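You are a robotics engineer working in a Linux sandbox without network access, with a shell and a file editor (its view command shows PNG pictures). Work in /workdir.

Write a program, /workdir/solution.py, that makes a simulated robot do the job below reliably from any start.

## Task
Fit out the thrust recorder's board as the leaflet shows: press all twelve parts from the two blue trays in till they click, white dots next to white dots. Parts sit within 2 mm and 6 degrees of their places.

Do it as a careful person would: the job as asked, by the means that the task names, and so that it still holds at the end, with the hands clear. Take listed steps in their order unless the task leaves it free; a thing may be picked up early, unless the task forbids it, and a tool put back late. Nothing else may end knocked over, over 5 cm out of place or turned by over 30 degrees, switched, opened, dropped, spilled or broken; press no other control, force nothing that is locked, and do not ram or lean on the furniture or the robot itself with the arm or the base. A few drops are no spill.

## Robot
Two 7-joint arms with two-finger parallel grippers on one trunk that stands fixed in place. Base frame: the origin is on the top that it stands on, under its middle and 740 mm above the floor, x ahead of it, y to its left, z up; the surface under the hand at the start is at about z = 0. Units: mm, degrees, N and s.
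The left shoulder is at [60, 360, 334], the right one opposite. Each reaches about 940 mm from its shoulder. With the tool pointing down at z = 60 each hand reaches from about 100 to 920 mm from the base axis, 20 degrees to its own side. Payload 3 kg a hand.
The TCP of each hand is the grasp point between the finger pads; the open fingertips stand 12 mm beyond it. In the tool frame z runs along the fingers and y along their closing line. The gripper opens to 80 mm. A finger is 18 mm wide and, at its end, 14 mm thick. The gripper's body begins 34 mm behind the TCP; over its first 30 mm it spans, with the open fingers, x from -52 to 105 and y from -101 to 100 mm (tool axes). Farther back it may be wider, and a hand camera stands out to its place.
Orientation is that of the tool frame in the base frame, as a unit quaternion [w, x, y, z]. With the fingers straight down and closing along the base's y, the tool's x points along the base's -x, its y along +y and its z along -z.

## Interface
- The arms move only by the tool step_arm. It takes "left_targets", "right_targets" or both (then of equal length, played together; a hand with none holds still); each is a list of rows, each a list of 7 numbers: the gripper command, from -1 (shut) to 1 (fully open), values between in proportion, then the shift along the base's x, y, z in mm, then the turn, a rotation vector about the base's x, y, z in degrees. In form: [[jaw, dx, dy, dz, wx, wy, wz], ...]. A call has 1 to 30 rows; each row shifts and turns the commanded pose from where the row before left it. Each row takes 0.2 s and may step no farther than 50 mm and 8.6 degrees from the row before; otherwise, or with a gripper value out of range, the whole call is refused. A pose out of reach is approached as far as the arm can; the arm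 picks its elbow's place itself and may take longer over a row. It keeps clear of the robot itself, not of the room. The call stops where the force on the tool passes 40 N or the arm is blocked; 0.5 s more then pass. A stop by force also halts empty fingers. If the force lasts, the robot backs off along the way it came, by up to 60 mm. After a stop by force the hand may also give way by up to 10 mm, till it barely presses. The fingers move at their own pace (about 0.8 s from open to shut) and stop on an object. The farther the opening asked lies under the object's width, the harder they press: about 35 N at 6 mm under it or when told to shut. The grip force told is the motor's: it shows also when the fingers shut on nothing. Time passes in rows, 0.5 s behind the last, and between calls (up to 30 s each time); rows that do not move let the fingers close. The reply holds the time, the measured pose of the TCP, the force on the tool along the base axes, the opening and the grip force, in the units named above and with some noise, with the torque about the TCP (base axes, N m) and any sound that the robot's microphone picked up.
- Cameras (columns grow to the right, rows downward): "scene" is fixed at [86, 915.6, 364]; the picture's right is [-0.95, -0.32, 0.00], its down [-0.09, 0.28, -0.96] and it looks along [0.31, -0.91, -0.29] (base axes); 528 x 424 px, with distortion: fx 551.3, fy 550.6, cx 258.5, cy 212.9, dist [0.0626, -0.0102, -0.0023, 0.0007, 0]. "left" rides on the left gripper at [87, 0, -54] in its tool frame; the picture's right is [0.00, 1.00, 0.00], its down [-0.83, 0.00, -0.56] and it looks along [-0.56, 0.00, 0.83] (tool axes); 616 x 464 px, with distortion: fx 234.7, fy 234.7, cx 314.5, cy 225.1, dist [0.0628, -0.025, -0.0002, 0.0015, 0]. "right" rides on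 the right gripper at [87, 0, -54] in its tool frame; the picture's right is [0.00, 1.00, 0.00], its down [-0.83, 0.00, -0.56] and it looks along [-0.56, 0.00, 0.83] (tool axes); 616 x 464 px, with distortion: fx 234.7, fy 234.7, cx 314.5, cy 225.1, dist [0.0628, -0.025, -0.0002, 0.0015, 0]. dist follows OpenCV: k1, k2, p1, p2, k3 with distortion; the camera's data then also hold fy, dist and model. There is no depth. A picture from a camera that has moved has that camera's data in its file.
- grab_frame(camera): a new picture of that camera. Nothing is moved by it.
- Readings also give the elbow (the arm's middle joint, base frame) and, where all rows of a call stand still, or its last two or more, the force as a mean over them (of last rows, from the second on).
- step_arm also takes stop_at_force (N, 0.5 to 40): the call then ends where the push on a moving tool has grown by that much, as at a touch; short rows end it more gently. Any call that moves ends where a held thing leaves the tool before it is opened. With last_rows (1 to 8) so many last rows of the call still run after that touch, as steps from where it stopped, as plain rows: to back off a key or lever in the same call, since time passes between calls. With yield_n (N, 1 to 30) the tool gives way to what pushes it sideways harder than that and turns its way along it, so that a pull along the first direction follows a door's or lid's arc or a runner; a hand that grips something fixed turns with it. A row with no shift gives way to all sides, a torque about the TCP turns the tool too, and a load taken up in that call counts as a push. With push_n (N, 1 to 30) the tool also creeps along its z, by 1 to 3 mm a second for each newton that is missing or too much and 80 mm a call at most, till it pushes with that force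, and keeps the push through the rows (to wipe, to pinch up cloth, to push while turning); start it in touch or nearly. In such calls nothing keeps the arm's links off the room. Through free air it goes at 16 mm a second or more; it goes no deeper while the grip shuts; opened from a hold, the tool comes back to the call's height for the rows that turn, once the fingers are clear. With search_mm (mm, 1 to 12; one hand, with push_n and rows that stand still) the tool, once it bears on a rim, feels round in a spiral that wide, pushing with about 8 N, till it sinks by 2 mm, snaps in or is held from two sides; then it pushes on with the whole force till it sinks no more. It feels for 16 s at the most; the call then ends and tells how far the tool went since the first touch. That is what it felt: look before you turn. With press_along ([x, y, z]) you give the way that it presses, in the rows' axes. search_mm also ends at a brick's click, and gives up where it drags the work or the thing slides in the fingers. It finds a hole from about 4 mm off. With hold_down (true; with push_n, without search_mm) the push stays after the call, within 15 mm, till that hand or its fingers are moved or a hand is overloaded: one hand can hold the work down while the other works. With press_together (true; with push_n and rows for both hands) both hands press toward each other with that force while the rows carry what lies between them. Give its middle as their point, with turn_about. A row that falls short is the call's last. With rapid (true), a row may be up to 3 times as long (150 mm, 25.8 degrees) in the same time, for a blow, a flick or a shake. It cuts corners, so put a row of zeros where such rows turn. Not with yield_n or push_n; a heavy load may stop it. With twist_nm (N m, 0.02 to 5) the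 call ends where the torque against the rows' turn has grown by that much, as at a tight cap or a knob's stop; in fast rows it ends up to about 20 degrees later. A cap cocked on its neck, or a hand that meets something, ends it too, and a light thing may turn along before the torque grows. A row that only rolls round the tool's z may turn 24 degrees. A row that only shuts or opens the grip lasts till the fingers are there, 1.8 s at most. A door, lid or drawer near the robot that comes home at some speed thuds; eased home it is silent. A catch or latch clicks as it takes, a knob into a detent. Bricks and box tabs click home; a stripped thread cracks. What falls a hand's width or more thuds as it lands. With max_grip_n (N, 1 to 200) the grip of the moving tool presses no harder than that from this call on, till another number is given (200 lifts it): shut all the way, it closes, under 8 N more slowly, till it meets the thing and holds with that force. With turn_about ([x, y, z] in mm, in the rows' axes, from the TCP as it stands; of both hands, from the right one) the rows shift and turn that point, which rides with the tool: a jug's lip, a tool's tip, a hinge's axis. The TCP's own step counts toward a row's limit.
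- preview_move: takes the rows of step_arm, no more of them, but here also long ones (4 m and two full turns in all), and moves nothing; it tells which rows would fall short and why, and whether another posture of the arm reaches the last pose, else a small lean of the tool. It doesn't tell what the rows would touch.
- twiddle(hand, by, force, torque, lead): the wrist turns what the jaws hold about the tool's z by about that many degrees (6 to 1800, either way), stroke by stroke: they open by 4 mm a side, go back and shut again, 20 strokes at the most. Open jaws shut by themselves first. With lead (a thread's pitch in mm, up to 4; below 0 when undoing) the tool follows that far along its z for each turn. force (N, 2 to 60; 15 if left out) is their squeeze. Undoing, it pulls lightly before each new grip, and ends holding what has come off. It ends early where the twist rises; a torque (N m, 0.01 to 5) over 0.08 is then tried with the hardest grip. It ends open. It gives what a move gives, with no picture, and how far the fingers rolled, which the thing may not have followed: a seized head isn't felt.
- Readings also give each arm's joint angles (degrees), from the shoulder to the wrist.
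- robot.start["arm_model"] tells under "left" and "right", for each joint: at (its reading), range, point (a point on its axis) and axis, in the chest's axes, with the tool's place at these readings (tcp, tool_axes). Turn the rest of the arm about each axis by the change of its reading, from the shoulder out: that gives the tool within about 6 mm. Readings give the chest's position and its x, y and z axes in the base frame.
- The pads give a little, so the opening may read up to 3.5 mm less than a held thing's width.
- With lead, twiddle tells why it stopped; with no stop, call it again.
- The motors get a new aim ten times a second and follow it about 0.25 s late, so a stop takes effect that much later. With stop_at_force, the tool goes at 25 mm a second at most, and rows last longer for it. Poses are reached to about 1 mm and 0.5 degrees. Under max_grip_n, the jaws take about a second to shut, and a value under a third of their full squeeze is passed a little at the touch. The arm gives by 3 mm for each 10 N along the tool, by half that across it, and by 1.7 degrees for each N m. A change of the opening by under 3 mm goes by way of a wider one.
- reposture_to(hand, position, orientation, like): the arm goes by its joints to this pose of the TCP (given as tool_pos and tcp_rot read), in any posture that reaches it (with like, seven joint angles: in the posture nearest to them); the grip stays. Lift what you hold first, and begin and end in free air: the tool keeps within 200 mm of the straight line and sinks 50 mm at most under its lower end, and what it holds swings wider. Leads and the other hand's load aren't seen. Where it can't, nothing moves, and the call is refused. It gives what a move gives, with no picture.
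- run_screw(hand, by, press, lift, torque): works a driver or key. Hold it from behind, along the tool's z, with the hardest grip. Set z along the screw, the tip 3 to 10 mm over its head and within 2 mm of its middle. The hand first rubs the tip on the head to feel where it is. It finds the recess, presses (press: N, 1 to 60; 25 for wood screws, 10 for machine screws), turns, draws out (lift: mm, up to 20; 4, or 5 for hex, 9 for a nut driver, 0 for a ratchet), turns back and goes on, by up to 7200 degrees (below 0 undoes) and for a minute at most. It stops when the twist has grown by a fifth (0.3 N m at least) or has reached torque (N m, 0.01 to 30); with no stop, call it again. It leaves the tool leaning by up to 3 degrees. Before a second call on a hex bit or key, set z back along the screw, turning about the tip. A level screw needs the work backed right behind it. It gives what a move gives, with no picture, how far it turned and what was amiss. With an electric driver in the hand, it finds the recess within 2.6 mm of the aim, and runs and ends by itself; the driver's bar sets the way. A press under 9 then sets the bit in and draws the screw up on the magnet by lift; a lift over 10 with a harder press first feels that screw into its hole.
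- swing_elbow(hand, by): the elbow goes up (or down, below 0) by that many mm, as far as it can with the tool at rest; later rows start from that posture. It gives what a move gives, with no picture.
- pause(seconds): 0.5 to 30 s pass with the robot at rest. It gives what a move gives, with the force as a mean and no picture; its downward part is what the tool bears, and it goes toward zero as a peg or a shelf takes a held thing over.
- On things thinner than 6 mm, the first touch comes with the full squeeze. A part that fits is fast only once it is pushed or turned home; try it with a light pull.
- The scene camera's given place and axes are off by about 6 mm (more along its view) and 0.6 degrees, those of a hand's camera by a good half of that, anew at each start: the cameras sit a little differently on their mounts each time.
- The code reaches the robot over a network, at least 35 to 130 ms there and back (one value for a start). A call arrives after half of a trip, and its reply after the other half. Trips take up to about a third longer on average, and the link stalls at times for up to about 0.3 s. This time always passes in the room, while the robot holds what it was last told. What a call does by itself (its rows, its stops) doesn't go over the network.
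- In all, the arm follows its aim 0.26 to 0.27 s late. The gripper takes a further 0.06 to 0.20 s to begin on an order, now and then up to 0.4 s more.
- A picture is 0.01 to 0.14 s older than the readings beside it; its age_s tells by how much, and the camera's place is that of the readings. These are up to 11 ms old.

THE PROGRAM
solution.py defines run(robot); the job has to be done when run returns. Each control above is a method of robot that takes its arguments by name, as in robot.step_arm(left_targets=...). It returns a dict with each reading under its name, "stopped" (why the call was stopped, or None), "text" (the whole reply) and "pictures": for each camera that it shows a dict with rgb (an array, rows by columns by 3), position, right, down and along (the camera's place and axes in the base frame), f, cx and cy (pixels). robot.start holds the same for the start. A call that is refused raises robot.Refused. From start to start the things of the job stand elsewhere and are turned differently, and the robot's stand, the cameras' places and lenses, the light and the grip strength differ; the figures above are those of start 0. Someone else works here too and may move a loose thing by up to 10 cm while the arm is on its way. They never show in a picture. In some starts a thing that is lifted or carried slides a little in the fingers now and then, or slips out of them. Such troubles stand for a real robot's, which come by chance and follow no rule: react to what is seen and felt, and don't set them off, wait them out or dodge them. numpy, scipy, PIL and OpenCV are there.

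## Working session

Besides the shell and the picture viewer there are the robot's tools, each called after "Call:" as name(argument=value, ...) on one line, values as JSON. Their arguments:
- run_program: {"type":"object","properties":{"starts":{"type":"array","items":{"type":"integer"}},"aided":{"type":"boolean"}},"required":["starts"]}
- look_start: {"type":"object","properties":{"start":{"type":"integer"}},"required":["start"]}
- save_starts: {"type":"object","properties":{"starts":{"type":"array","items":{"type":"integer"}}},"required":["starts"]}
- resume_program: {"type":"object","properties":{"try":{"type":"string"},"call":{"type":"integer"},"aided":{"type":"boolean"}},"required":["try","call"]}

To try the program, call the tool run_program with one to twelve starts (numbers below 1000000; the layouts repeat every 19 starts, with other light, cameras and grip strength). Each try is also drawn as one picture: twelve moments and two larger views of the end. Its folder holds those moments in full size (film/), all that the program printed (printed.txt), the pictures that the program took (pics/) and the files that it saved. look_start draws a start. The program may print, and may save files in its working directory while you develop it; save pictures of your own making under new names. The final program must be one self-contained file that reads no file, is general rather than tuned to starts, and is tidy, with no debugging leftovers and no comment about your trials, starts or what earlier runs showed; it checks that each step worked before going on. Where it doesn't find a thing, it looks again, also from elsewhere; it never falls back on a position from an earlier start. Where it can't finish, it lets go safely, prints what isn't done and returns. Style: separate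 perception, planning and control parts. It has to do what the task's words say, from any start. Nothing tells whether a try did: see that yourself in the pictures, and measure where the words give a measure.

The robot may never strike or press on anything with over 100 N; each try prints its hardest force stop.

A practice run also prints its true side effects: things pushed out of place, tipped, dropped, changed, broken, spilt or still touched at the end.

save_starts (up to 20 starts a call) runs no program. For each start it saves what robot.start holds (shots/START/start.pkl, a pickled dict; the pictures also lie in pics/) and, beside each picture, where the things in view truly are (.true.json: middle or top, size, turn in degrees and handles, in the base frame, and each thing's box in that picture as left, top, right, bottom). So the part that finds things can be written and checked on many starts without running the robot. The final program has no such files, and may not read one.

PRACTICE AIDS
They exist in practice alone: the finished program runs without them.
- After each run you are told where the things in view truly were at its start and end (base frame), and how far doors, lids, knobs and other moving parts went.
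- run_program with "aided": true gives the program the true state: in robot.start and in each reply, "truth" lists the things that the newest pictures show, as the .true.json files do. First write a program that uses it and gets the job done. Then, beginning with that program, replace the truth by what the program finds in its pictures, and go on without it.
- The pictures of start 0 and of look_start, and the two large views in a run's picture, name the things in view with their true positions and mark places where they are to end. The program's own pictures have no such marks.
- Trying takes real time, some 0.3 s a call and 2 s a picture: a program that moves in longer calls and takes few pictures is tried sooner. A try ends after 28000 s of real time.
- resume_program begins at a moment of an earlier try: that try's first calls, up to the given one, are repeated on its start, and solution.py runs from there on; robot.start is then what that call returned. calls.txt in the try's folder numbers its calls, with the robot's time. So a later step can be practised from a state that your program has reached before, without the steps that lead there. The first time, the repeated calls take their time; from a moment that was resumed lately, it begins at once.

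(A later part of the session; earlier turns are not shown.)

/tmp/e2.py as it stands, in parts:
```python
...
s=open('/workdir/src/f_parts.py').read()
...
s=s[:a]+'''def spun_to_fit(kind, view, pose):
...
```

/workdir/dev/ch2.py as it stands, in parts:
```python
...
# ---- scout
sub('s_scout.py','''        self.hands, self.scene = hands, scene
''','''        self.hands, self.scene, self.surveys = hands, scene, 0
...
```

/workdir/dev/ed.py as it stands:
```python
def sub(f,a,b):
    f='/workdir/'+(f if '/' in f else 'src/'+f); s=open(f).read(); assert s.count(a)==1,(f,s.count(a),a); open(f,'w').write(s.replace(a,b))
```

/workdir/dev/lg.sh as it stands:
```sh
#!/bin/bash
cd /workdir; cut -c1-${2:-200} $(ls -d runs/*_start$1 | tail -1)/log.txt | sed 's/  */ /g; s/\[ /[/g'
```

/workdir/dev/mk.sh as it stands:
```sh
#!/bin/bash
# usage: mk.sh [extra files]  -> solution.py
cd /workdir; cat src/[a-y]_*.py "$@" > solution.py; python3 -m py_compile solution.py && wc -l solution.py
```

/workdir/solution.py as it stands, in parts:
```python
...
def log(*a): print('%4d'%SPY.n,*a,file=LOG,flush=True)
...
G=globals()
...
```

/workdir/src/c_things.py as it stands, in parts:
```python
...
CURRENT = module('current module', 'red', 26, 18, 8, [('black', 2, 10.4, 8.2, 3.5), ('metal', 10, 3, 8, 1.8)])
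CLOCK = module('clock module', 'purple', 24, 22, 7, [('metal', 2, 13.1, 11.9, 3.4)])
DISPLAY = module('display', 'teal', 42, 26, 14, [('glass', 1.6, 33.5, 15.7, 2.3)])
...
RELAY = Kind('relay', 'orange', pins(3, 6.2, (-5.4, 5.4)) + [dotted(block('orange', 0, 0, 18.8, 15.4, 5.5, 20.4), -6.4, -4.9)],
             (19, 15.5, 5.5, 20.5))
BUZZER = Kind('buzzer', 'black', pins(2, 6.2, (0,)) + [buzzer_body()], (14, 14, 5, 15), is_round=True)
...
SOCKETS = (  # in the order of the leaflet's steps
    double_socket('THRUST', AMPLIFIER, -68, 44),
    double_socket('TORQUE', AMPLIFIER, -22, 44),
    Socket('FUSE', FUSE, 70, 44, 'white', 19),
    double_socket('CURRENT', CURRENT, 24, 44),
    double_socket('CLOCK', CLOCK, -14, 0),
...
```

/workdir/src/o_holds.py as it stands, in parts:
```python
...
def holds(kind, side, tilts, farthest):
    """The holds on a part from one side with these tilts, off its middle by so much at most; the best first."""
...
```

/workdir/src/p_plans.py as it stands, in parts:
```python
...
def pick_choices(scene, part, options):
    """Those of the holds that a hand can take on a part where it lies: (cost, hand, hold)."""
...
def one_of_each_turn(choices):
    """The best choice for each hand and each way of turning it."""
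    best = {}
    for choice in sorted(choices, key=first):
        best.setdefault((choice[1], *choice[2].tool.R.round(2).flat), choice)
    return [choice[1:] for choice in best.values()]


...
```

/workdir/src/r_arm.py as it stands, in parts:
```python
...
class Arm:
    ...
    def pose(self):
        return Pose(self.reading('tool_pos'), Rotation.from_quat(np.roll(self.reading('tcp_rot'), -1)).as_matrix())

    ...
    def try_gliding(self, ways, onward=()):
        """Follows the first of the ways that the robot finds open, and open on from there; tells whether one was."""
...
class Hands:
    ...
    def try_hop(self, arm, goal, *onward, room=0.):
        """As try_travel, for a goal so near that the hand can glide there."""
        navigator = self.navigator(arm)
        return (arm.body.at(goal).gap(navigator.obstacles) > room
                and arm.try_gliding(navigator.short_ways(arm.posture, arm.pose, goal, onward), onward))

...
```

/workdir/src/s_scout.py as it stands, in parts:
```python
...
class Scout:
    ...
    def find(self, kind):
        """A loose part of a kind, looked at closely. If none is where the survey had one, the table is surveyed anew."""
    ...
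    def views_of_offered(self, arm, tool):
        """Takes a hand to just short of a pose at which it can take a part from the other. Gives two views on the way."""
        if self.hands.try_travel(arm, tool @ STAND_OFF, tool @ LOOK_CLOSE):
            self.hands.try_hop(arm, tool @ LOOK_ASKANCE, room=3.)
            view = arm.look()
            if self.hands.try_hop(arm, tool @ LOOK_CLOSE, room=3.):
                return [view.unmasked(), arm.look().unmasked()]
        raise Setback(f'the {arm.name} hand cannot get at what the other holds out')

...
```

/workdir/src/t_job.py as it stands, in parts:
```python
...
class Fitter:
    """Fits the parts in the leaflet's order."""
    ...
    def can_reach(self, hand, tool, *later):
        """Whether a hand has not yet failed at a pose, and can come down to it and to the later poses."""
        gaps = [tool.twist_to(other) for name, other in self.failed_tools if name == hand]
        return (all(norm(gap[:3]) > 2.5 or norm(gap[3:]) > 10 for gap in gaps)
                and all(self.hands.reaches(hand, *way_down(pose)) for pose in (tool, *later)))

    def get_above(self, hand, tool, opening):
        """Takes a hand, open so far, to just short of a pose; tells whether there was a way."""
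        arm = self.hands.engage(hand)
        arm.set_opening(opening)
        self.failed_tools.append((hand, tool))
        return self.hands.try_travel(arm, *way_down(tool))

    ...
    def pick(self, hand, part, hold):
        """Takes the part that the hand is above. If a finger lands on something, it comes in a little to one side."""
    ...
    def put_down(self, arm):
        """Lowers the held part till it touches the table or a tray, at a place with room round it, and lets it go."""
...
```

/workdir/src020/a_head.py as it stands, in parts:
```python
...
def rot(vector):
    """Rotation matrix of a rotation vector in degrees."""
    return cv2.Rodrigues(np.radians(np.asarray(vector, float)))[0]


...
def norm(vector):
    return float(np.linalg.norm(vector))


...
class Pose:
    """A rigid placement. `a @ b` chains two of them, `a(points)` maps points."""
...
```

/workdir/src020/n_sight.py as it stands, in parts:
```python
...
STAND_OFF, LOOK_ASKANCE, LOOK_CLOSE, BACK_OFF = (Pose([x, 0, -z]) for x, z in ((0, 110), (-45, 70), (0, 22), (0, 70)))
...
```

```bash
cd /workdir/dev; export OMP_NUM_THREADS=1; python3 - <<'E'
from ed import sub
sub('s_scout.py',"""            if self.hands.try_hop(arm, tool @ LOOK_CLOSE, room=3.):""","""            if arm.try_gliding([[tool @ BACK_OFF, tool @ LOOK_CLOSE]]):""")
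E
cat > z_focus.py <<'E'


# ---- focus experiment ----
BOARDS={0:(356,4,-94),1:(338,-80,-3),2:(354,6,-91),3:(338,-72,-84),4:(365,40,-90),5:(378,-159,-69),6:(258,40,-92),7:(351,-65,-86),8:(362,-73,-94),9:(324,48,-93),10:(392,-9,-87),11:(313,88,-92),12:(379,-60,-87),13:(326,-45,-89),14:(365,90,-90),15:(362,103,-6),16:(306,101,-87),17:(292,-79,-159),18:(394,240,-106)}
FOCUS={0:'CURRENT DISPLAY',1:'BUZZER POWER',2:'CPU BUZZER+',3:'CLOCK/ BUZZER-',4:'THRUST TORQUE',7:'CLOCK RELAY',9:'CLOCK',10:'FUSE MOTOR POWER',11:'THRUST TORQUE',12:'CURRENT/ MENU',13:'MOTOR POWER',14:'BUZZER+ CURRENT/',16:'CURRENT CLOCK',17:'CURRENT CPU',15:'BUZZER',18:'BUZZER CLOCK'}
CAP=620; Fitter.MOST_STEPS=6
def focus():
    if 'PLAN' not in G:
        b=[t for t in SPY.start['truth'] if 'carrier' in t['name']][0]; n=min(BOARDS,key=lambda k:norm(np.r_[b['centre'][:2],b['yaw']]-BOARDS[k]))
        G['PLAN']={w.strip('+-/'):w[-1] for w in FOCUS[n].split()}; log('layout',n,PLAN)
    return PLAN
Fitter.waiting=lambda s:[k for l in focus() for k in SOCKETS if k.label==l and k not in s.scene.seated]
_seat_choices=seat_choices
def seat_choices(scene,socket,*a):
    err={'+':12,'-':-12}.get(focus().get(socket.label),0)
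    return [(c,p@Pose(R=rot(Z*err))) for c,p in _seat_choices(scene,socket,*a)]
_advance=Fitter.advance
def advance(s,socket):
    if focus()[socket.label]!='/': return _advance(s,socket)
    PLAN[socket.label]=''; part=s.scout.find(socket.kind)
    H=[h for h in holds(part.kind,Z,(33,-33),0) if abs(h.tool.R[0,1])>.9]
    for hand,hold in one_of_each_turn(pick_choices(s.scene,part,H)):
        tool=part.pose@hold.tool
        if s.can_reach(hand,tool) and s.get_above(hand,tool,hold.opening):
            arm=s.pick(hand,part,hold); hold.side=max((rot(X*a)@Z for a in(74,-74)),key=lambda v:-v@hold.tool.R[:,2]); log('ON EDGE'); s.put_down(arm); return
Fitter.advance=advance
E
(python3 mock.py 9 4 10 13 > m1.txt 2>&1 &) ; python3 mock.py 1 16 18 > m2.txt 2>&1; sleep 60; cat m1.txt m2.txt | cut -c1-400
```

```text
9 t1006 cpu92 step456 swing246 pv306 pvno0 no0 look201 wall99 awk10.7 | FUSE: no fuse is to be seen x4 | drag cloc [169. 279.] l t50 | moved cloc r t22 | BUZZER: no buzzer is to be seen x4 | moved term r t0 | all twelve parts are in
4 t646 cpu67 step320 swing103 pv164 pvno0 no0 look77 wall99 awk6.1 | drag ampl [290. 372.] l t25 | all twelve parts are in
10 t634 cpu44 step320 swing96 pv157 pvno0 no0 look71 wall99 awk4.5 | moved ampl r t45 | moved term l t0 | all twelve parts are in
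13 t761 cpu44 step363 swing149 pv217 pvno0 no0 look130 wall99 awk4.4 | moved proc r t33 | BUZZER: no buzzer is to be seen x4 | moved term l t22 | all twelve parts are in
1 t762 cpu85 step387 swing114 pv186 pvno0 no0 look93 wall99 awk6.6 | moved ampl r t0 | moved curr r t0 | drag proc [296. 132.] l t0 | drag buzz [444. 268.] l t0 | moved buzz l t0 | all twelve parts are in
16 t705 cpu81 step355 swing122 pv178 pvno0 no0 look81 wall99 awk5.6 | moved ampl l t0 | drag curr [ 241. -102.] r t0 | moved cloc r t45 | moved term r t0 | all twelve parts are in
18 t623 cpu51 step305 swing102 pv150 pvno0 no1 look67 wall23 awk6.6 | calib 5 | moved buzz l t45 | moved term r t0 | all twelve parts are in
```

```bash
cd /workdir; dev/mk.sh dev/z_log.py dev/z_focus.py; cp -r src src021
```

```text
2875 solution.py
```

Call:
run_program(starts=[95,96,97,98,99,102,104,105,106,107,108,109], aided=true)

```text
start 95: the program ran to its end; ended at 429 s after 317 calls; force stops 0; side effects: none; picture: runs/021_start95/film.png
truly, at the start (base frame, mm): recorder carrier board middle [356.0, 4.0, 18.0], turned -94.0 degrees; blue processor module middle [183.0, 145.0, 6.0], turned 132.0 degrees; green amplifier module middle [452.0, 246.0, 9.0], turned -74.0 degrees; green amplifier module middle [242.0, -242.0, 5.0], turned -92.0 degrees; red current module middle [481.0, -83.0, 6.0], turned 45.0 degrees; purple clock module middle [255.0, 399.0, 6.0], turned 114.0 degrees; teal display module middle [479.0, 103.0, 6.0], turned -38.0 degrees; orange relay middle [471.0, -32.0, 10.0], turned -156.0 degrees; black buzzer middle [492.0, 25.0, 8.0], turned 59.0 degrees; yellow fuse middle [346.0, -340.0, 6.0], turned -39.0 degrees; green terminal plug middle [405.0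, -263.0, 10.0], turned -103.0 degrees; green terminal plug middle [382.0, 196.0, 10.0], turned 71.0 degrees; silver menu knob middle [205.0, 29.0, 8.0], turned 47.0 degrees; thrust recorder leaflet middle [615.0, -10.0, 133.0], turned -90.0 degrees; blue parts tray middle [365.0, -265.0, 7.0], turned -90.0 degrees; yellow duster middle [341.0, -594.0, 17.0]
truly, at the end (base frame, mm): recorder carrier board middle [356.0, 4.0, 18.0], turned -94.0 degrees; blue processor module middle [183.0, 145.0, 6.0], turned 132.0 degrees; green amplifier module middle [452.0, 246.0, 9.0], turned -74.0 degrees; green amplifier module middle [242.0, -242.0, 5.0], turned -92.0 degrees; red current module middle [398.0, -24.0, 26.0], turned -94.0 degrees; purple clock module middle [255.0, 399.0, 6.0], turned 114.0 degrees; teal display module middle [316.0, 66.0, 25.0], turned -94.0 degrees; orange relay middle [471.0, -32.0, 10.0], turned -156.0 degrees; black buzzer middle [492.0, 25.0, 8.0], turned 59.0 degrees; yellow fuse middle [346.0, -340.0, 6.0], turned -39.0 degrees; green terminal plug middle [405.0, -263.0, 10.0], turned -103.0 degrees; green terminal plug middle [382.0, 196.0, 10.0], turned 71.0 degrees; silver menu knob middle [205.0, 29.0, 8.0], turned 47.0 degrees
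all twelve parts are in

start 96: the program ran to its end; ended at 620 s after 443 calls; force stops 0; side effects: none; picture: runs/021_start96/film.png
truly, at the start (base frame, mm): recorder carrier board middle [338.0, -80.0, 18.0], turned -3.0 degrees; blue processor module middle [278.0, 114.0, 10.0], turned -102.0 degrees; green amplifier module middle [323.0, 277.0, 9.0], turned -118.0 degrees; green amplifier module middle [450.0, -302.0, 9.0], turned 127.0 degrees; red current module middle [352.0, -407.0, 10.0], turned 108.0 degrees; purple clock module middle [312.0, 345.0, 6.0], turned -42.0 degrees; teal display module middle [200.0, 267.0, 6.0], turned 146.0 degrees; orange relay middle [238.0, -359.0, 10.0], turned 2.0 degrees; black buzzer middle [462.0, 286.0, 11.0], turned -166.0 degrees; yellow fuse middle [478.0, -59.0, 9.0], turned -121.0 degrees; green terminal plug middle [271.0, 45.0, 6.0], turned -155.0 degrees; green terminal plug middle [316.0, 190.0, 10.0], turned 34.0 degrees; silver menu knob middle [275.0, -305.0, 12.0], turned -3.0 degrees; thrust recorder leaflet middle [611.0, -32.0, 133.0], turned -91.0 degrees; blue parts tray middle [365.0, -315.0, 7.0], turned -90.0 degrees; yellow duster middle [341.0, -644.0, 17.0]
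truly, at the end (base frame, mm): recorder carrier board middle [338.0, -80.0, 18.0], turned -3.0 degrees; blue processor module middle [276.0, 110.0, 10.0], turned -103.0 degrees; green amplifier module middle [324.0, 272.0, 9.0], turned -119.0 degrees; green amplifier module middle [450.0, -302.0, 9.0], turned 127.0 degrees; red current module middle [352.0, -407.0, 10.0], turned 108.0 degrees; purple clock module middle [312.0, 345.0, 6.0], turned -42.0 degrees; teal display module middle [200.0, 267.0, 6.0], turned 146.0 degrees; orange relay middle [238.0, -359.0, 10.0], turned 2.0 degrees; black buzzer middle [210.0, 29.0, 7.0], turned 17.0 degrees; yellow fuse middle [478.0, -59.0, 9.0], turned -121.0 degrees; green terminal plug middle [271.0, 45.0, 6.0], turned -155.0 degrees; green terminal plug middle [316.0, 186.0, 10.0], turned 33.0 degrees; silver menu knob middle [275.0, -305.0, 12.0], turned -3.0 degrees; blue parts tray middle [365.0, -315.0, 7.0], turned -90.0 degrees; thrust recorder leaflet middle [611.0, -32.0, 133.0], turned -91.0 degrees; yellow duster middle [341.0, -644.0, 17.0]
BUZZER: the left hand did not get a proper hold of the buzzer

start 97: the program ran to its end; ended at 513 s after 358 calls; force stops 0; side effects: none; picture: runs/021_start97/film.png
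truly, at the start (base frame, mm): recorder carrier board middle [354.0, 6.0, 18.0], turned -91.0 degrees; blue processor module middle [161.0, 285.0, 6.0], turned 35.0 degrees; green amplifier module middle [416.0, 196.0, 9.0], turned 74.0 degrees; green amplifier module middle [308.0, -190.0, 9.0], turned 138.0 degrees; red current module middle [240.0, -232.0, 6.0], turned 94.0 degrees; purple clock module middle [305.0, 403.0, 6.0], turned 153.0 degrees; teal display module middle [527.0, 278.0, 6.0], turned -166.0 degrees; orange relay middle [418.0, -348.0, 14.0], turned -87.0 degrees; black buzzer middle [456.0, 8.0, 8.0], turned -149.0 degrees; yellow fuse middle [365.0, -180.0, 6.0], turned 140.0 degrees; green terminal plug middle [219.0, -121.0, 6.0], turned -125.0 degrees; green terminal plug middle [226.0, -54.0, 6.0], turned -45.0 degrees; silver menu knob middle [475.0, -127.0, 8.0], turned -105.0 degrees; thrust recorder leaflet middle [615.0, -10.0, 133.0], turned -90.0 degrees; blue parts tray middle [361.0, -268.0, 7.0], turned -90.0 degrees; blue module tray middle [365.0, 245.0, 7.0], turned -90.0 degrees
truly, at the end (base frame, mm): recorder carrier board middle [354.0, 6.0, 18.0], turned -91.0 degrees; blue processor module middle [355.0, 73.0, 26.0], turned -90.0 degrees; green amplifier module middle [416.0, 196.0, 9.0], turned 74.0 degrees; green amplifier module middle [308.0, -190.0, 9.0], turned 138.0 degrees; red current module middle [240.0, -232.0, 6.0], turned 94.0 degrees; purple clock module middle [305.0, 403.0, 6.0], turned 153.0 degrees; teal display module middle [527.0, 278.0, 6.0], turned -166.0 degrees; orange relay middle [418.0, -348.0, 14.0], turned -87.0 degrees; black buzzer middle [310.0, 13.0, 27.0], turned -79.0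 degrees; yellow fuse middle [365.0, -180.0, 6.0], turned 140.0 degrees; green terminal plug middle [219.0, -121.0, 6.0], turned -125.0 degrees; green terminal plug middle [226.0, -54.0, 6.0], turned -45.0 degrees; silver menu knob middle [475.0, -127.0, 8.0], turned -105.0 degrees
all twelve parts are in

start 98: the program ran to its end; ended at 533 s after 386 calls; force stops 0; side effects: none; picture: runs/021_start98/film.png
truly, at the start (base frame, mm): recorder carrier board middle [338.0, -72.0, 18.0], turned -84.0 degrees; blue processor module middle [395.0, 181.0, 10.0], turned 170.0 degrees; green amplifier module middle [234.0, 228.0, 9.0], turned -22.0 degrees; green amplifier module middle [198.0, -191.0, 5.0], turned 54.0 degrees; red current module middle [265.0, -320.0, 10.0], turned 71.0 degrees; purple clock module middle [177.0, -41.0, 6.0], turned -10.0 degrees; teal display module middle [196.0, 45.0, 6.0], turned -4.0 degrees; orange relay middle [202.0, -82.0, 10.0], turned -176.0 degrees; black buzzer middle [412.0, 235.0, 12.0], turned 136.0 degrees; yellow fuse middle [268.0, -440.0, 9.0], turned -127.0 degrees; green terminal plug middle [171.0, -12.0, 6.0], turned 7.0 degrees; green terminal plug middle [308.0, 211.0, 10.0], turned 18.0 degrees; silver menu knob middle [266.0, -394.0, 12.0], turned -158.0 degrees; thrust recorder leaflet middle [560.0, -58.0, 133.0], turned -89.0 degrees; yellow duster middle [291.0, -644.0, 17.0]; blue parts tray middle [315.0, -315.0, 7.0], turned -90.0 degrees
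truly, at the end (base frame, mm): recorder carrier board middle [338.0, -72.0, 18.0], turned -84.0 degrees; blue processor module middle [395.0, 181.0, 10.0], turned 170.0 degrees; green amplifier module middle [234.0, 228.0, 9.0], turned -22.0 degrees; green amplifier module middle [198.0, -191.0, 5.0], turned 54.0 degrees; red current module middle [265.0, -320.0, 10.0], turned 71.0 degrees; purple clock module middle [337.0, -59.0, 26.0], turned -84.0 degrees; teal display module middle [196.0, 45.0, 6.0], turned -4.0 degrees; orange relay middle [202.0, -82.0, 10.0], turned -176.0 degrees; black buzzer middle [294.0, -71.0, 27.0], turned -94.0 degrees; yellow fuse middle [268.0, -440.0, 9.0], turned -127.0 degrees; green terminal plug middle [171.0, -12.0, 6.0], turned 7.0 degrees; green terminal plug middle [308.0, 211.0, 10.0], turned 18.0 degrees; silver menu knob middle [266.0, -394.0, 12.0], turned -158.0 degrees
CLOCK: the clock module is no longer where it was
all twelve parts are in

start 99: the program ran to its end; ended at 457 s after 323 calls; force stops 0; side effects: none; picture: runs/021_start99/film.png
truly, at the start (base frame, mm): recorder carrier board middle [365.0, 40.0, 18.0], turned -90.0 degrees; blue processor module middle [193.0, 234.0, 6.0], turned -140.0 degrees; green amplifier module middle [268.0, 385.0, 9.0], turned 90.0 degrees; green amplifier module middle [487.0, -297.0, 5.0], turned 93.0 degrees; red current module middle [408.0, -275.0, 10.0], turned 164.0 degrees; purple clock module middle [298.0, 264.0, 12.0], turned -40.0 degrees; teal display module middle [432.0, 220.0, 10.0], turned -65.0 degrees; orange relay middle [467.0, 128.0, 10.0], turned 34.0 degrees; black buzzer middle [380.0, 173.0, 8.0], turned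 66.0 degrees; yellow fuse middle [398.0, -165.0, 6.0], turned 75.0 degrees; green terminal plug middle [389.0, -341.0, 6.0], turned -3.0 degrees; green terminal plug middle [253.0, 146.0, 6.0], turned -97.0 degrees; silver menu knob middle [223.0, -264.0, 8.0], turned 90.0 degrees; thrust recorder leaflet middle [606.0, 19.0, 133.0], turned -90.0 degrees; blue parts tray middle [365.0, -215.0, 7.0], turned -90.0 degrees; yellow duster middle [341.0, -544.0, 17.0]
truly, at the end (base frame, mm): recorder carrier board middle [365.0, 40.0, 18.0], turned -90.0 degrees; blue processor module middle [193.0, 234.0, 6.0], turned -140.0 degrees; green amplifier module middle [409.0, 108.0, 25.0], turned -90.0 degrees; green amplifier module middle [409.0, 62.0, 25.0], turned -91.0 degrees; red current module middle [408.0, -275.0, 10.0], turned 164.0 degrees; purple clock module middle [298.0, 265.0, 12.0], turned -45.0 degrees; teal display module middle [432.0, 220.0, 10.0], turned -65.0 degrees; orange relay middle [467.0, 128.0, 10.0], turned 34.0 degrees; black buzzer middle [380.0, 173.0, 8.0], turned 66.0 degrees; yellow fuse middle [398.0, -165.0, 6.0], turned 75.0 degrees; green terminal plug middle [389.0, -341.0, 6.0], turned -3.0 degrees; green terminal plug middle [253.0, 146.0, 6.0], turned -97.0 degrees; silver menu knob middle [223.0, -264.0, 8.0], turned 90.0 degrees
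all twelve parts are in

start 102: the program ran to its end; ended at 439 s after 332 calls; force stops 0; side effects: none; picture: runs/021_start102/film.png
truly, at the start (base frame, mm): recorder carrier board middle [351.0, -65.0, 18.0], turned -86.0 degrees; blue processor module middle [472.0, -73.0, 6.0], turned 96.0 degrees; green amplifier module middle [206.0, -31.0, 5.0], turned -90.0 degrees; green amplifier module middle [463.0, 32.0, 5.0], turned -104.0 degrees; red current module middle [320.0, -225.0, 10.0], turned 60.0 degrees; purple clock module middle [278.0, 279.0, 10.0], turned 71.0 degrees; teal display module middle [170.0, 195.0, 6.0], turned 59.0 degrees; orange relay middle [220.0, -456.0, 10.0], turned 21.0 degrees; black buzzer middle [246.0, 82.0, 8.0], turned -143.0 degrees; yellow fuse middle [502.0, -363.0, 9.0], turned -56.0 degrees; green terminal plug middle [235.0, -285.0, 6.0], turned 110.0 degrees; green terminal plug middle [497.0, 227.0, 6.0], turned -166.0 degrees; silver menu knob middle [241.0, -390.0, 8.0], turned 132.0 degrees; thrust recorder leaflet middle [611.0, -67.0, 133.0], turned -91.0 degrees; blue parts tray middle [365.0, -315.0, 7.0], turned -90.0 degrees; blue module tray middle [365.0, 195.0, 7.0], turned -90.0 degrees
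truly, at the end (base frame, mm): recorder carrier board middle [351.0, -65.0, 18.0], turned -86.0 degrees; blue processor module middle [472.0, -73.0, 6.0], turned 96.0 degrees; green amplifier module middle [248.0, 20.0, 5.0], turned -91.0 degrees; green amplifier module middle [463.0, 32.0, 5.0], turned -104.0 degrees; red current module middle [320.0, -225.0, 10.0], turned 60.0 degrees; purple clock module middle [350.0, -51.0, 27.0], turned -86.0 degrees; teal display module middle [170.0, 195.0, 6.0], turned 59.0 degrees; orange relay middle [353.0, -95.0, 30.0], turned -87.0 degrees; black buzzer middle [246.0, 82.0, 8.0], turned -143.0 degrees; yellow fuse middle [502.0, -363.0, 9.0], turned -56.0 degrees; green terminal plug middle [235.0, -285.0, 6.0], turned 110.0 degrees; green terminal plug middle [497.0, 227.0, 6.0], turned -166.0 degrees; silver menu knob middle [241.0, -390.0, 8.0], turned 132.0 degrees
all twelve parts are in

start 104: the program ran to its end; ended at 621 s after 409 calls; force stops 0; side effects: none; picture: runs/021_start104/film.png
truly, at the start (base frame, mm): recorder carrier board middle [324.0, 49.0, 18.0], turned -92.0 degrees; blue processor module middle [389.0, 264.0, 10.0], turned 24.0 degrees; green amplifier module middle [210.0, 145.0, 5.0], turned 47.0 degrees; green amplifier module middle [238.0, -195.0, 9.0], turned -129.0 degrees; red current module middle [167.0, -28.0, 6.0], turned 2.0 degrees; purple clock module middle [156.0, 301.0, 6.0], turned 87.0 degrees; teal display module middle [140.0, 188.0, 6.0], turned 164.0 degrees; orange relay middle [455.0, -254.0, 10.0], turned 107.0 degrees; black buzzer middle [253.0, 336.0, 12.0], turned -71.0 degrees; yellow fuse middle [195.0, -255.0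, 9.0], turned -14.0 degrees; green terminal plug middle [337.0, -344.0, 6.0], turned 88.0 degrees; green terminal plug middle [312.0, 351.0, 10.0], turned 139.0 degrees; silver menu knob middle [312.0, -172.0, 12.0], turned -167.0 degrees; thrust recorder leaflet middle [558.0, 70.0, 133.0], turned -92.0 degrees; yellow duster middle [291.0, -544.0, 17.0]; blue parts tray middle [315.0, -215.0, 7.0], turned -90.0 degrees
truly, at the end (base frame, mm): recorder carrier board middle [324.0, 49.0, 18.0], turned -92.0 degrees; blue processor module middle [389.0, 264.0, 10.0], turned 24.0 degrees; green amplifier module middle [210.0, 145.0, 5.0], turned 47.0 degrees; green amplifier module middle [238.0, -195.0, 9.0], turned -129.0 degrees; red current module middle [167.0, -28.0, 6.0], turned 2.0 degrees; purple clock module middle [156.0, 301.0, 6.0], turned 87.0 degrees; teal display module middle [140.0, 188.0, 6.0], turned 164.0 degrees; orange relay middle [455.0, -254.0, 10.0], turned 107.0 degrees; black buzzer middle [253.0, 336.0, 12.0], turned -71.0 degrees; yellow fuse middle [195.0, -255.0, 9.0], turned -14.0 degrees; green terminal plug middle [337.0, -344.0, 6.0], turned 88.0 degrees; green terminal plug middle [312.0, 351.0, 10.0], turned 139.0 degrees; silver menu knob middle [312.0, -172.0, 12.0], turned -167.0 degrees
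CLOCK: the right hand did not get where it was sent (out of reach)
CLOCK: the right hand did not get where it was sent (out of reach)
CLOCK: the right hand did not get where it was sent (out of reach)
CLOCK: the right hand did not get where it was sent (out of reach)

start 105: the program ran to its end; ended at 621 s after 443 calls; force stops 0; side effects: log plug is still touched; picture: runs/021_start105/film.png
truly, at the start (base frame, mm): recorder carrier board middle [392.0, -9.0, 18.0], turned -87.0 degrees; blue processor module middle [210.0, 84.0, 6.0], turned 123.0 degrees; green amplifier module middle [256.0, 26.0, 5.0], turned -88.0 degrees; green amplifier module middle [387.0, -353.0, 9.0], turned 147.0 degrees; red current module middle [358.0, -215.0, 10.0], turned 84.0 degrees; purple clock module middle [395.0, 249.0, 10.0], turned -103.0 degrees; teal display module middle [516.0, 289.0, 6.0], turned -28.0 degrees; orange relay middle [289.0, -264.0, 14.0], turned -20.0 degrees; black buzzer middle [293.0, 339.0, 12.0], turned 67.0 degrees; yellow fuse middle [216.0, -193.0, 9.0], turned 10.0 degrees; green terminal plug middle [234.0, -229.0, 6.0], turned -146.0 degrees; green terminal plug middle [275.0, 239.0, 10.0], turned 96.0 degrees; silver menu knob middle [325.0, -172.0, 12.0], turned -168.0 degrees; thrust recorder leaflet middle [615.0, 26.0, 133.0], turned -92.0 degrees; blue module tray middle [365.0, 245.0, 7.0], turned -90.0 degrees; blue parts tray middle [365.0, -265.0, 7.0], turned -90.0 degrees
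truly, at the end (base frame, mm): recorder carrier board middle [392.0, -9.0, 18.0], turned -87.0 degrees; blue processor module middle [210.0, 84.0, 6.0], turned 123.0 degrees; green amplifier module middle [256.0, 26.0, 5.0], turned -88.0 degrees; green amplifier module middle [387.0, -353.0, 9.0], turned 147.0 degrees; red current module middle [358.0, -215.0, 10.0], turned 84.0 degrees; purple clock module middle [395.0, 249.0, 10.0], turned -103.0 degrees; teal display module middle [516.0, 289.0, 6.0], turned -28.0 degrees; orange relay middle [289.0, -264.0, 14.0], turned -20.0 degrees; black buzzer middle [293.0, 339.0, 12.0], turned 67.0 degrees; yellow fuse middle [440.0, -77.0, 28.0], turned 93.0 degrees; green terminal plug middle [400.0, 7.0, 147.0], turned 0.0 degrees; green terminal plug middle [396.0, -83.0, 30.0], turned -87.0 degrees; silver menu knob middle [325.0, -172.0, 12.0], turned -168.0 degrees; thrust recorder leaflet middle [615.0, 26.0, 133.0], turned -92.0 degrees; blue module tray middle [365.0, 245.0, 7.0], turned -90.0 degrees; blue parts tray middle [365.0, -265.0, 7.0], turned -90.0 degrees
MOTOR: the terminal plug is no longer where it was

start 106: the program ran to its end; ended at 458 s after 333 calls; force stops 0; side effects: none; picture: runs/021_start106/film.png
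truly, at the start (base frame, mm): recorder carrier board middle [313.0, 88.0, 18.0], turned -92.0 degrees; blue processor module middle [325.0, 411.0, 10.0], turned -158.0 degrees; green amplifier module middle [243.0, 422.0, 9.0], turned 65.0 degrees; green amplifier module middle [59.0, -192.0, 5.0], turned 70.0 degrees; red current module middle [387.0, -150.0, 10.0], turned 100.0 degrees; purple clock module middle [424.0, 27.0, 6.0], turned 169.0 degrees; teal display module middle [158.0, 220.0, 6.0], turned 66.0 degrees; orange relay middle [161.0, -2.0, 10.0], turned -154.0 degrees; black buzzer middle [332.0, 512.0, 8.0], turned 154.0 degrees; yellow fuse middle [308.0, -83.0, 6.0], turned 160.0 degrees; green terminal plug middle [462.0, -172.0, 6.0], turned -114.0 degrees; green terminal plug middle [287.0, 350.0, 10.0], turned -63.0 degrees; silver menu knob middle [368.0, -108.0, 12.0], turned 82.0 degrees; thrust recorder leaflet middle [562.0, 87.0, 133.0], turned -89.0 degrees; blue module tray middle [315.0, 345.0, 7.0], turned -90.0 degrees; blue parts tray middle [315.0, -165.0, 7.0], turned -90.0 degrees
truly, at the end (base frame, mm): recorder carrier board middle [313.0, 88.0, 18.0], turned -92.0 degrees; blue processor module middle [325.0, 411.0, 10.0], turned -158.0 degrees; green amplifier module middle [359.0, 155.0, 25.0], turned -91.0 degrees; green amplifier module middle [358.0, 109.0, 25.0], turned -91.0 degrees; red current module middle [387.0, -150.0, 10.0], turned 100.0 degrees; purple clock module middle [424.0, 27.0, 6.0], turned 169.0 degrees; teal display module middle [158.0, 220.0, 6.0], turned 66.0 degrees; orange relay middle [161.0, -2.0, 10.0], turned -154.0 degrees; black buzzer middle [332.0, 512.0, 8.0], turned 154.0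 degrees; yellow fuse middle [308.0, -83.0, 6.0], turned 160.0 degrees; green terminal plug middle [462.0, -172.0, 6.0], turned -114.0 degrees; green terminal plug middle [287.0, 350.0, 10.0], turned -63.0 degrees; silver menu knob middle [368.0, -108.0, 12.0], turned 82.0 degrees
all twelve parts are in

start 107: the program ran to its end; ended at 435 s after 324 calls; force stops 0; side effects: none; picture: runs/021_start107/film.png
truly, at the start (base frame, mm): recorder carrier board middle [379.0, -60.0, 18.0], turned -87.0 degrees; blue processor module middle [340.0, 277.0, 10.0], turned 41.0 degrees; green amplifier module middle [254.0, -50.0, 5.0], turned 2.0 degrees; green amplifier module middle [390.0, -381.0, 9.0], turned -17.0 degrees; red current module middle [571.0, -309.0, 6.0], turned 3.0 degrees; purple clock module middle [165.0, 105.0, 6.0], turned -167.0 degrees; teal display module middle [156.0, 231.0, 6.0], turned -88.0 degrees; orange relay middle [408.0, -224.0, 14.0], turned -169.0 degrees; black buzzer middle [487.0, 4.0, 8.0], turned -170.0 degrees; yellow fuse middle [243.0, -396.0, 9.0], turned -174.0 degrees; green terminal plug middle [404.0, -293.0, 10.0], turned 31.0 degrees; green terminal plug middle [282.0, 216.0, 10.0], turned -32.0 degrees; silver menu knob middle [137.0, -212.0, 8.0], turned -4.0 degrees; thrust recorder leaflet middle [615.0, -60.0, 133.0], turned -90.0 degrees; yellow duster middle [341.0, -644.0, 17.0]; blue parts tray middle [365.0, -315.0, 7.0], turned -90.0 degrees
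truly, at the end (base frame, mm): recorder carrier board middle [357.0, -40.0, 18.0], turned -87.0 degrees; blue processor module middle [340.0, 277.0, 10.0], turned 41.0 degrees; green amplifier module middle [254.0, -50.0, 5.0], turned 2.0 degrees; green amplifier module middle [390.0, -381.0, 9.0], turned -17.0 degrees; red current module middle [402.0, -61.0, 26.0], turned -87.0 degrees; purple clock module middle [165.0, 105.0, 6.0], turned -167.0 degrees; teal display module middle [156.0, 231.0, 6.0], turned -88.0 degrees; orange relay middle [408.0, -224.0, 14.0], turned -169.0 degrees; black buzzer middle [487.0, 4.0, 8.0], turned -170.0 degrees; yellow fuse middle [243.0, -396.0, 9.0], turned -174.0 degrees; green terminal plug middle [404.0, -293.0, 10.0], turned 31.0 degrees; green terminal plug middle [282.0, 216.0, 10.0], turned -32.0 degrees; silver menu knob middle [315.0, -75.0, 32.0], turned 18.0 degrees
all twelve parts are in

start 108: the program ran to its end; ended at 621 s after 445 calls; force stops 0; side effects: log plug is still touched; picture: runs/021_start108/film.png
truly, at the start (base frame, mm): recorder carrier board middle [326.0, -45.0, 18.0], turned -89.0 degrees; blue processor module middle [338.0, 108.0, 10.0], turned -147.0 degrees; green amplifier module middle [189.0, -50.0, 5.0], turned -96.0 degrees; green amplifier module middle [328.0, -192.0, 5.0], turned 1.0 degrees; red current module middle [387.0, -283.0, 10.0], turned 39.0 degrees; purple clock module middle [237.0, 351.0, 6.0], turned -58.0 degrees; teal display module middle [279.0, 112.0, 10.0], turned 90.0 degrees; orange relay middle [297.0, -324.0, 14.0], turned 8.0 degrees; black buzzer middle [236.0, 112.0, 12.0], turned 99.0 degrees; yellow fuse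 middle [447.0, -176.0, 9.0], turned 0.0 degrees; green terminal plug middle [207.0, -374.0, 6.0], turned -178.0 degrees; green terminal plug middle [263.0, 220.0, 10.0], turned 67.0 degrees; silver menu knob middle [392.0, -399.0, 12.0], turned 103.0 degrees; thrust recorder leaflet middle [565.0, -60.0, 133.0], turned -90.0 degrees; blue parts tray middle [326.0, -319.0, 7.0], turned -88.0 degrees; yellow duster middle [291.0, -644.0, 17.0]
truly, at the end (base frame, mm): recorder carrier board middle [326.0, -45.0, 18.0], turned -89.0 degrees; blue processor module middle [338.0, 108.0, 10.0], turned -147.0 degrees; green amplifier module middle [102.0, -46.0, 5.0], turned -89.0 degrees; green amplifier module middle [328.0, -192.0, 5.0], turned 1.0 degrees; red current module middle [387.0, -283.0, 10.0], turned 39.0 degrees; purple clock module middle [237.0, 351.0, 6.0], turned -58.0 degrees; teal display module middle [279.0, 112.0, 10.0], turned 90.0 degrees; orange relay middle [298.0, -324.0, 14.0], turned 8.0 degrees; black buzzer middle [236.0, 112.0, 12.0], turned 99.0 degrees; yellow fuse middle [447.0, -176.0, 9.0], turned 0.0 degrees; green terminal plug middle [283.0, -120.0, 30.0], turned -89.0 degrees; green terminal plug middle [327.0, -119.0, 30.0], turned -90.0 degrees; silver menu knob middle [392.0, -399.0, 12.0], turned 103.0 degrees; blue parts tray middle [327.0, -319.0, 7.0], turned -88.0 degrees; thrust recorder leaflet middle [565.0, -60.0, 133.0], turned -90.0 degrees; blue module tray middle [315.0, 195.0, 7.0], turned -90.0 degrees
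POWER: the terminal plug is no longer where it was

start 109: the program ran to its end; ended at 513 s after 368 calls; force stops 0; side effects: none; picture: runs/021_start109/film.png
truly, at the start (base frame, mm): recorder carrier board middle [365.0, 90.0, 18.0], turned -90.0 degrees; blue processor module middle [207.0, 152.0, 6.0], turned -99.0 degrees; green amplifier module middle [373.0, 344.0, 9.0], turned 22.0 degrees; green amplifier module middle [504.0, -206.0, 5.0], turned 8.0 degrees; red current module middle [368.0, -128.0, 10.0], turned -92.0 degrees; purple clock module middle [201.0, 102.0, 6.0], turned -2.0 degrees; teal display module middle [429.0, 369.0, 10.0], turned 6.0 degrees; orange relay middle [179.0, 2.0, 10.0], turned -33.0 degrees; black buzzer middle [198.0, 374.0, 8.0], turned 177.0 degrees; yellow fuse middle [472.0, 53.0, 9.0], turned -3.0 degrees; green terminal plug middle [471.0, 129.0, 6.0], turned -28.0 degrees; green terminal plug middle [471.0, 177.0, 6.0], turned 65.0 degrees; silver menu knob middle [221.0, -15.0, 8.0], turned -135.0 degrees; thrust recorder leaflet middle [606.0, 78.0, 133.0], turned -90.0 degrees; blue module tray middle [365.0, 345.0, 7.0], turned -90.0 degrees; blue parts tray middle [365.0, -165.0, 7.0], turned -90.0 degrees
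truly, at the end (base frame, mm): recorder carrier board middle [365.0, 90.0, 18.0], turned -90.0 degrees; blue processor module middle [207.0, 152.0, 6.0], turned -99.0 degrees; green amplifier module middle [373.0, 344.0, 9.0], turned 22.0 degrees; green amplifier module middle [504.0, -206.0, 5.0], turned 8.0 degrees; red current module middle [409.0, 66.0, 26.0], turned -90.0 degrees; purple clock module middle [201.0, 102.0, 6.0], turned -2.0 degrees; teal display module middle [429.0, 369.0, 10.0], turned 6.0 degrees; orange relay middle [179.0, 2.0, 10.0], turned -33.0 degrees; black buzzer middle [321.0, 96.0, 27.0], turned -80.0 degrees; yellow fuse middle [472.0, 53.0, 9.0], turned -3.0 degrees; green terminal plug middle [471.0, 129.0, 6.0], turned -28.0 degrees; green terminal plug middle [471.0, 177.0, 6.0], turned 65.0 degrees; silver menu knob middle [221.0, -15.0, 8.0], turned -135.0 degrees
all twelve parts are in
```

```bash
cd /workdir; for s in 97 98 109; do echo "== $s"; dev/lg.sh $s 170 | awk '/===== BUZZER/{f=1} /===== CURRENT|INSPECT/{f=0} f' | grep -vE "recognise|follow_board" | tail -16; done
```

```text
== 97
 244 pick left [454.7 6.6 20.2] y-134 t12 in part [1.8 0.5 20.1] open 22 cost 1.1
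 245 refit 1v [-0.6 -0.1 -0. 0.6] s3.9 TRUE d[-0.5 -0.2 -0.5] dyaw 0 tilt 0 
 252 ease_in short -0.3 off [0.2 -1.1 0.3] F [0.2 -0.7 0.2] 
 254 grip w 13.0/14.0 F [-0.2 -0.2 0.6] 
 261 buzzer_spin 3 TRUE d[-0.7 0. 0.7] dyaw -2 tilt 1 
 261 fit_grip [0.2 -0.2 -0.8 0.3 -0. -1.2] marks [617, -115] TRUE d[0.5 -0.6 -0.6] dyaw 0 tilt 1 
 273 heard: snap
 275 press True h0.2 [311.1 11.3 39. ] y-65 t12 6.3/-0 5.0/1 4.0/-1 2.8/0 1.7/0 1.4/1 0.2/2 0.2/8 0.1/4 side [0. -0.5] F [6. 2.] 
 278 buzzer_spin 13 TRUE d[0.2 -0.2 0.4] dyaw -12 tilt 0 
 282 ease_in short 0.2 off [0.2 1.1 -0.2] F [-0.3 -0.4 -0.3] 
 284 grip w 13.0/14.0 F [-1.3 -1.3 1.1] 
 288 buzzer_spin 14 TRUE d[0.2 -0.2 0.4] dyaw -12 tilt 0 
 293 ease_in short 0.0 off [-0.5 -0. -0.1] F [0.1 -0.4 0.6] 
 295 grip w 12.7/14.0 F [0.4 0.9 0.7] 
 299 refit 1v [-0.5 0. 0. 9.2] s0.4 TRUE d[-0.2 -0.2 0.4] dyaw -3 tilt 0 
 305 refit 1v [-0.4 -0.2 -0. 7.5] s2.7 TRUE d[-0.1 -0.4 0.5] dyaw -4 tilt 0 
== 98
 312 grip w 12.6/14.0 F [0.2 0.1 0.3] 
 319 buzzer_spin 4 TRUE d[0.2 -0.1 0.5] dyaw -4 tilt 0 
 319 fit_grip [-0. 0.3 -0.6 -0.1 -0. -3.3] marks [544, 6] TRUE d[-0.2 0.1 -0.5] dyaw -1 tilt 0 
 322 buzzer_spin 0 TRUE d[-0.5 0.8 0.4] dyaw -1 tilt 0 
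 322 fit_grip [-0. -0.1 0. -0. -0. -0.2] marks [568, 80] TRUE d[0.9 0.1 -0.4] dyaw -1 tilt 0 
 333 heard: snap
 335 press True h0.3 [295.6 -74. 38.2] y-54 t0 7.1/0 6.0/0 5.1/-0 3.9/0 2.0/-0 0.3/0 0.3/3 0.3/4 side [-0. 0.1] F [0. -2.] 
 338 buzzer_spin -11 TRUE d[-0.3 -0.1 0.6] dyaw 10 tilt 0 
 341 ease_in short 0.1 off [0.1 -0.3 -0.1] F [0.8 -0.5 -0.4] 
 343 grip w 12.5/14.0 F [2. 0.9 0.4] 
 347 buzzer_spin -11 TRUE d[-0.3 -0.1 0.6] dyaw 10 tilt 0 
 349 ease_in short 0.0 off [0.4 -1.2 -0. ] F [-0.4 0.6 0. ] 
 351 grip w 12.7/14.0 F [1.1 2.4 1.5] 
 355 refit 1v [-0.1 -0.1 -0. -8.5] s1.2 TRUE d[-0.4 -0.2 0.6] dyaw 2 tilt 0 
 361 refit 1v [0. 0.3 0. -9.9] s0.4 TRUE d[0.1 -0.3 0.7] dyaw 1 tilt 0 
 367 refit 1v [-0.2 0.2 -0. -5.2] s1.3 TRUE d[0. -0.3 0.6] dyaw 5 tilt 0 
== 109
 211 ease_in short 0.0 off [-0.4 0.3 0. ] F [-0.3 0.4 -0.7] 
 213 grip w 13.2/14.0 F [-0.9 -2.8 0.5] 
 217 buzzer_spin 11 TRUE d[-0.1 0.2 0.3] dyaw -10 tilt 0 
 219 ease_in short 0.1 off [0.4 -0.3 -0.1] F [0.6 -0.9 0. ] 
 221 grip w 12.8/14.0 F [0. 0.2 1. ] 
 225 refit 1v [-0.2 -0.6 0. 7.9] s0.5 TRUE d[-0.3 -0.4 0.3] dyaw -2 tilt 0 
 278 note_all leaflet [512. 78. 0.] trays [[365.0, -166.0], [365.0, 345.0]]
 rela[180, 1] ampl[373, 343] ampl[500, -204] knob[222, -15] cloc[202, 102] curr[358, -192] ampl[474, 175] ampl[469, 126] proc[206, 150] fuse[474, 52] disp[428, 369] 
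 291 pick right [363.1 -189.3 22. ] y48 t33 in part [0. 4.9 17.9] open 34 cost 3.2
 292 refit 3v [-0.1 -0. -0.1 0.3] s4.3 TRUE d[0.7 0.1 0.3] dyaw 0 tilt 0 
 295 ease_in short -0.2 off [-0.4 -0.4 0. ] F [0.3 0.4 -0.7] 
 297 grip w 25.2/26.0 F [0.4 0.8 -0.6] 
 298 ON EDGE
 301 fit_grip [-0.2 0.6 -0.2 -0.8 0. -0.9] marks [693, -320] TRUE d[-0.6 0.5 0.4] dyaw 1 tilt 0 
 303 stop row 7 (right hand): TOUCH
 305 put_down [360. -193. 10.] 
```

```bash
cd /workdir; dev/lg.sh 104 190 | awk '/===== CLOCK/{f=1} f' | grep -v "^ *[a-z]*\[" | head -40; grep -h " rub \| drag " runs/021_*/log.txt | cut -c1-170
```

```text
 130 ===== CLOCK t=170 cpu=60
 135 recognise 1v clock module [155.6 301.7 6.7] y87 up[-0. 0. 1.] low0.4 s5.5 m0.31 TRUE d[-0.4 0.7 0.7] dyaw 0 tilt 0 
 141 recognise 2v clock module [155.7 301.5 6.5] y87 up[-0. -0. 1.] low0.2 s4.9 m0.30 TRUE d[-0.3 0.5 0.5] dyaw 0 tilt 0 
 150 pv left 2: the arm would meet the robot's body; short by 5.0 mm and 0.0 degrees; another posture of the arm)
 150 try_travel NO left [172.2 251.6 77.7] y0 t51 
 157 pv right 2: the arm would meet the robot's body; short by 3.0 mm and 0.0 degrees; another posture of the arm)
 157 try_travel NO right [172.2 251.6 77.7] y0 t51 
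 163 pv left 2: the arm would meet the robot's body; short by 4.0 mm and 0.0 degrees; another posture of the arm)
 163 try_travel NO left [206.9 311.5 77.7] y-60 t51 
 168 pv left 2: the arm would meet the robot's body; short by 4.0 mm and 0.0 degrees; another posture of the arm)
 168 try_travel NO left [172.2 251.6 77.7] y0 t51 
 175 drag right [161.2 249.6 38.2] y0 t51 [19.8 -19.8 0. ]
 176 refit 3v [0.1 0. 0. 0.2] s5.2 TRUE d[-0.2 0.6 0.5] dyaw 0 tilt 0 
 178 !!! SETBACK in ease_in the right hand did not get where it was sent (out of reach)
 185 make_safe done 
 218 follow_board True 0.38 [0.7 0.3 -0. -0.2] 
 218 note_all leaflet [464. 74. 0.] trays [[315.0, 295.0], [315.0, -215.0]]
 218 ===== CLOCK t=311 cpu=102
 226 recognise 1v clock module [155.4 301.4 6.9] y87 up[-0. 0. 1.] low0.6 s5.5 m0.29 TRUE d[-0.6 0.4 0.9] dyaw 0 tilt 0 
 232 recognise 2v clock module [155.4 301.4 6.8] y87 up[-0. -0. 1.] low0.6 s4.7 m0.30 TRUE d[-0.6 0.4 0.8] dyaw 0 tilt 0 
 240 pv left 2: the arm would meet the robot's body; short by 3.0 mm and 0.0 degrees; another posture of the arm)
 240 try_travel NO left [206.7 311.4 77.8] y-60 t51 
 245 pv left 2: the arm would meet the robot's body; short by 7.0 mm and 0.0 degrees; another posture of the arm)
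 245 try_travel NO left [172. 251.5 77.8] y0 t51 
 252 drag right [161. 249.5 38.3] y0 t51 [19.8 -19.8 0. ]
 253 refit 3v [0.2 0.1 0.2 0.1] s5.0 TRUE d[-0.3 0.5 0.8] dyaw 0 tilt 0 
 255 !!! SETBACK in ease_in the right hand did not get where it was sent (out of reach)
 258 !!! SETBACK in try_travel the right hand did not get where it was sent (out of reach)
 265 make_safe done 
 298 follow_board True 0.37 [-0.3 -0.6 -0. 0.1] 
 298 note_all leaflet [462. 74. 0.] trays [[315.0, 294.0], [315.0, -215.0]]
 298 ===== CLOCK t=425 cpu=137
 306 recognise 1v clock module [155.8 301.5 6.8] y87 up[-0. 0. 1.] low0.5 s5.5 m0.24 TRUE d[-0.2 0.5 0.8] dyaw 0 tilt 0 
 312 recognise 2v clock module [155.7 301.6 6.5] y88 up[-0. -0. 1.] low0.3 s4.6 m0.28 TRUE d[-0.3 0.6 0.5] dyaw 1 tilt 0 
 321 pv left 3: the arm would meet the robot's body; short by 16.0 mm and 0.0 degrees; another posture of the arm)
 321 try_travel NO left [207. 311.5 77.7] y-60 t51 
 326 pv left 2: the arm would meet the robot's body; short by 3.0 mm and 0.0 degrees; another posture of the arm)
 326 try_travel NO left [172.3 251.6 77.7] y0 t51 
 333 drag right [161.2 249.7 38.3] y0 t51 [19.8 -19.8 0. ]
 334 refit 3v [0.1 0. 0.1 0. ] s5.3 TRUE d[-0.1 0.6 0.5] dyaw 1 tilt 0 
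 141 drag right [278.  279.1  28.9] y-240 t0 [ 24.25 -14.     0.  ]
 158 rub 28.7/1/0 28.7/2/0 28.9/4/1 28.8/6/2 28.8/5/2 28.9/5/1 28.8/5/1 28.8/4/2 28.9/5/2 28.7/6/1 
 175 drag right [161.2 249.6  38.2] y0 t51 [ 19.8 -19.8   0. ]
 252 drag right [161.  249.5  38.3] y0 t51 [ 19.8 -19.8   0. ]
 333 drag right [161.2 249.7  38.3] y0 t51 [ 19.8 -19.8   0. ]
 156 drag left [461.6 288.2  29.9] y-60 t0 [-24.25 -14.     0.  ]
 173 rub 30.2/4/1 30.2/2/1 30.0/6/3 30.3/4/1 30.0/5/3 29.9/3/1 29.9/7/2 30.0/5/2 29.7/6/2 29.8/7/2 
 286 drag left [449.7 277.   29.8] y-60 t0 [-27.05  -7.25   0.  ]
 304 rub 30.0/0/1 29.9/3/2 29.8/6/1 29.9/6/2 29.9/3/1 29.6/6/1 29.9/4/1 29.8/5/1 30.1/5/1 29.7/5/1 
 153 drag right [267.6 384.9  27. ] y-240 t0 [ 24.25 -14.     0.  ]
 167 rub 27.3/0/1 27.3/2/0 27.2/5/1 27.1/4/1 27.3/4/1 27.2/6/2 27.2/6/2 27.0/4/0 27.3/4/2 27.0/5/1 
```

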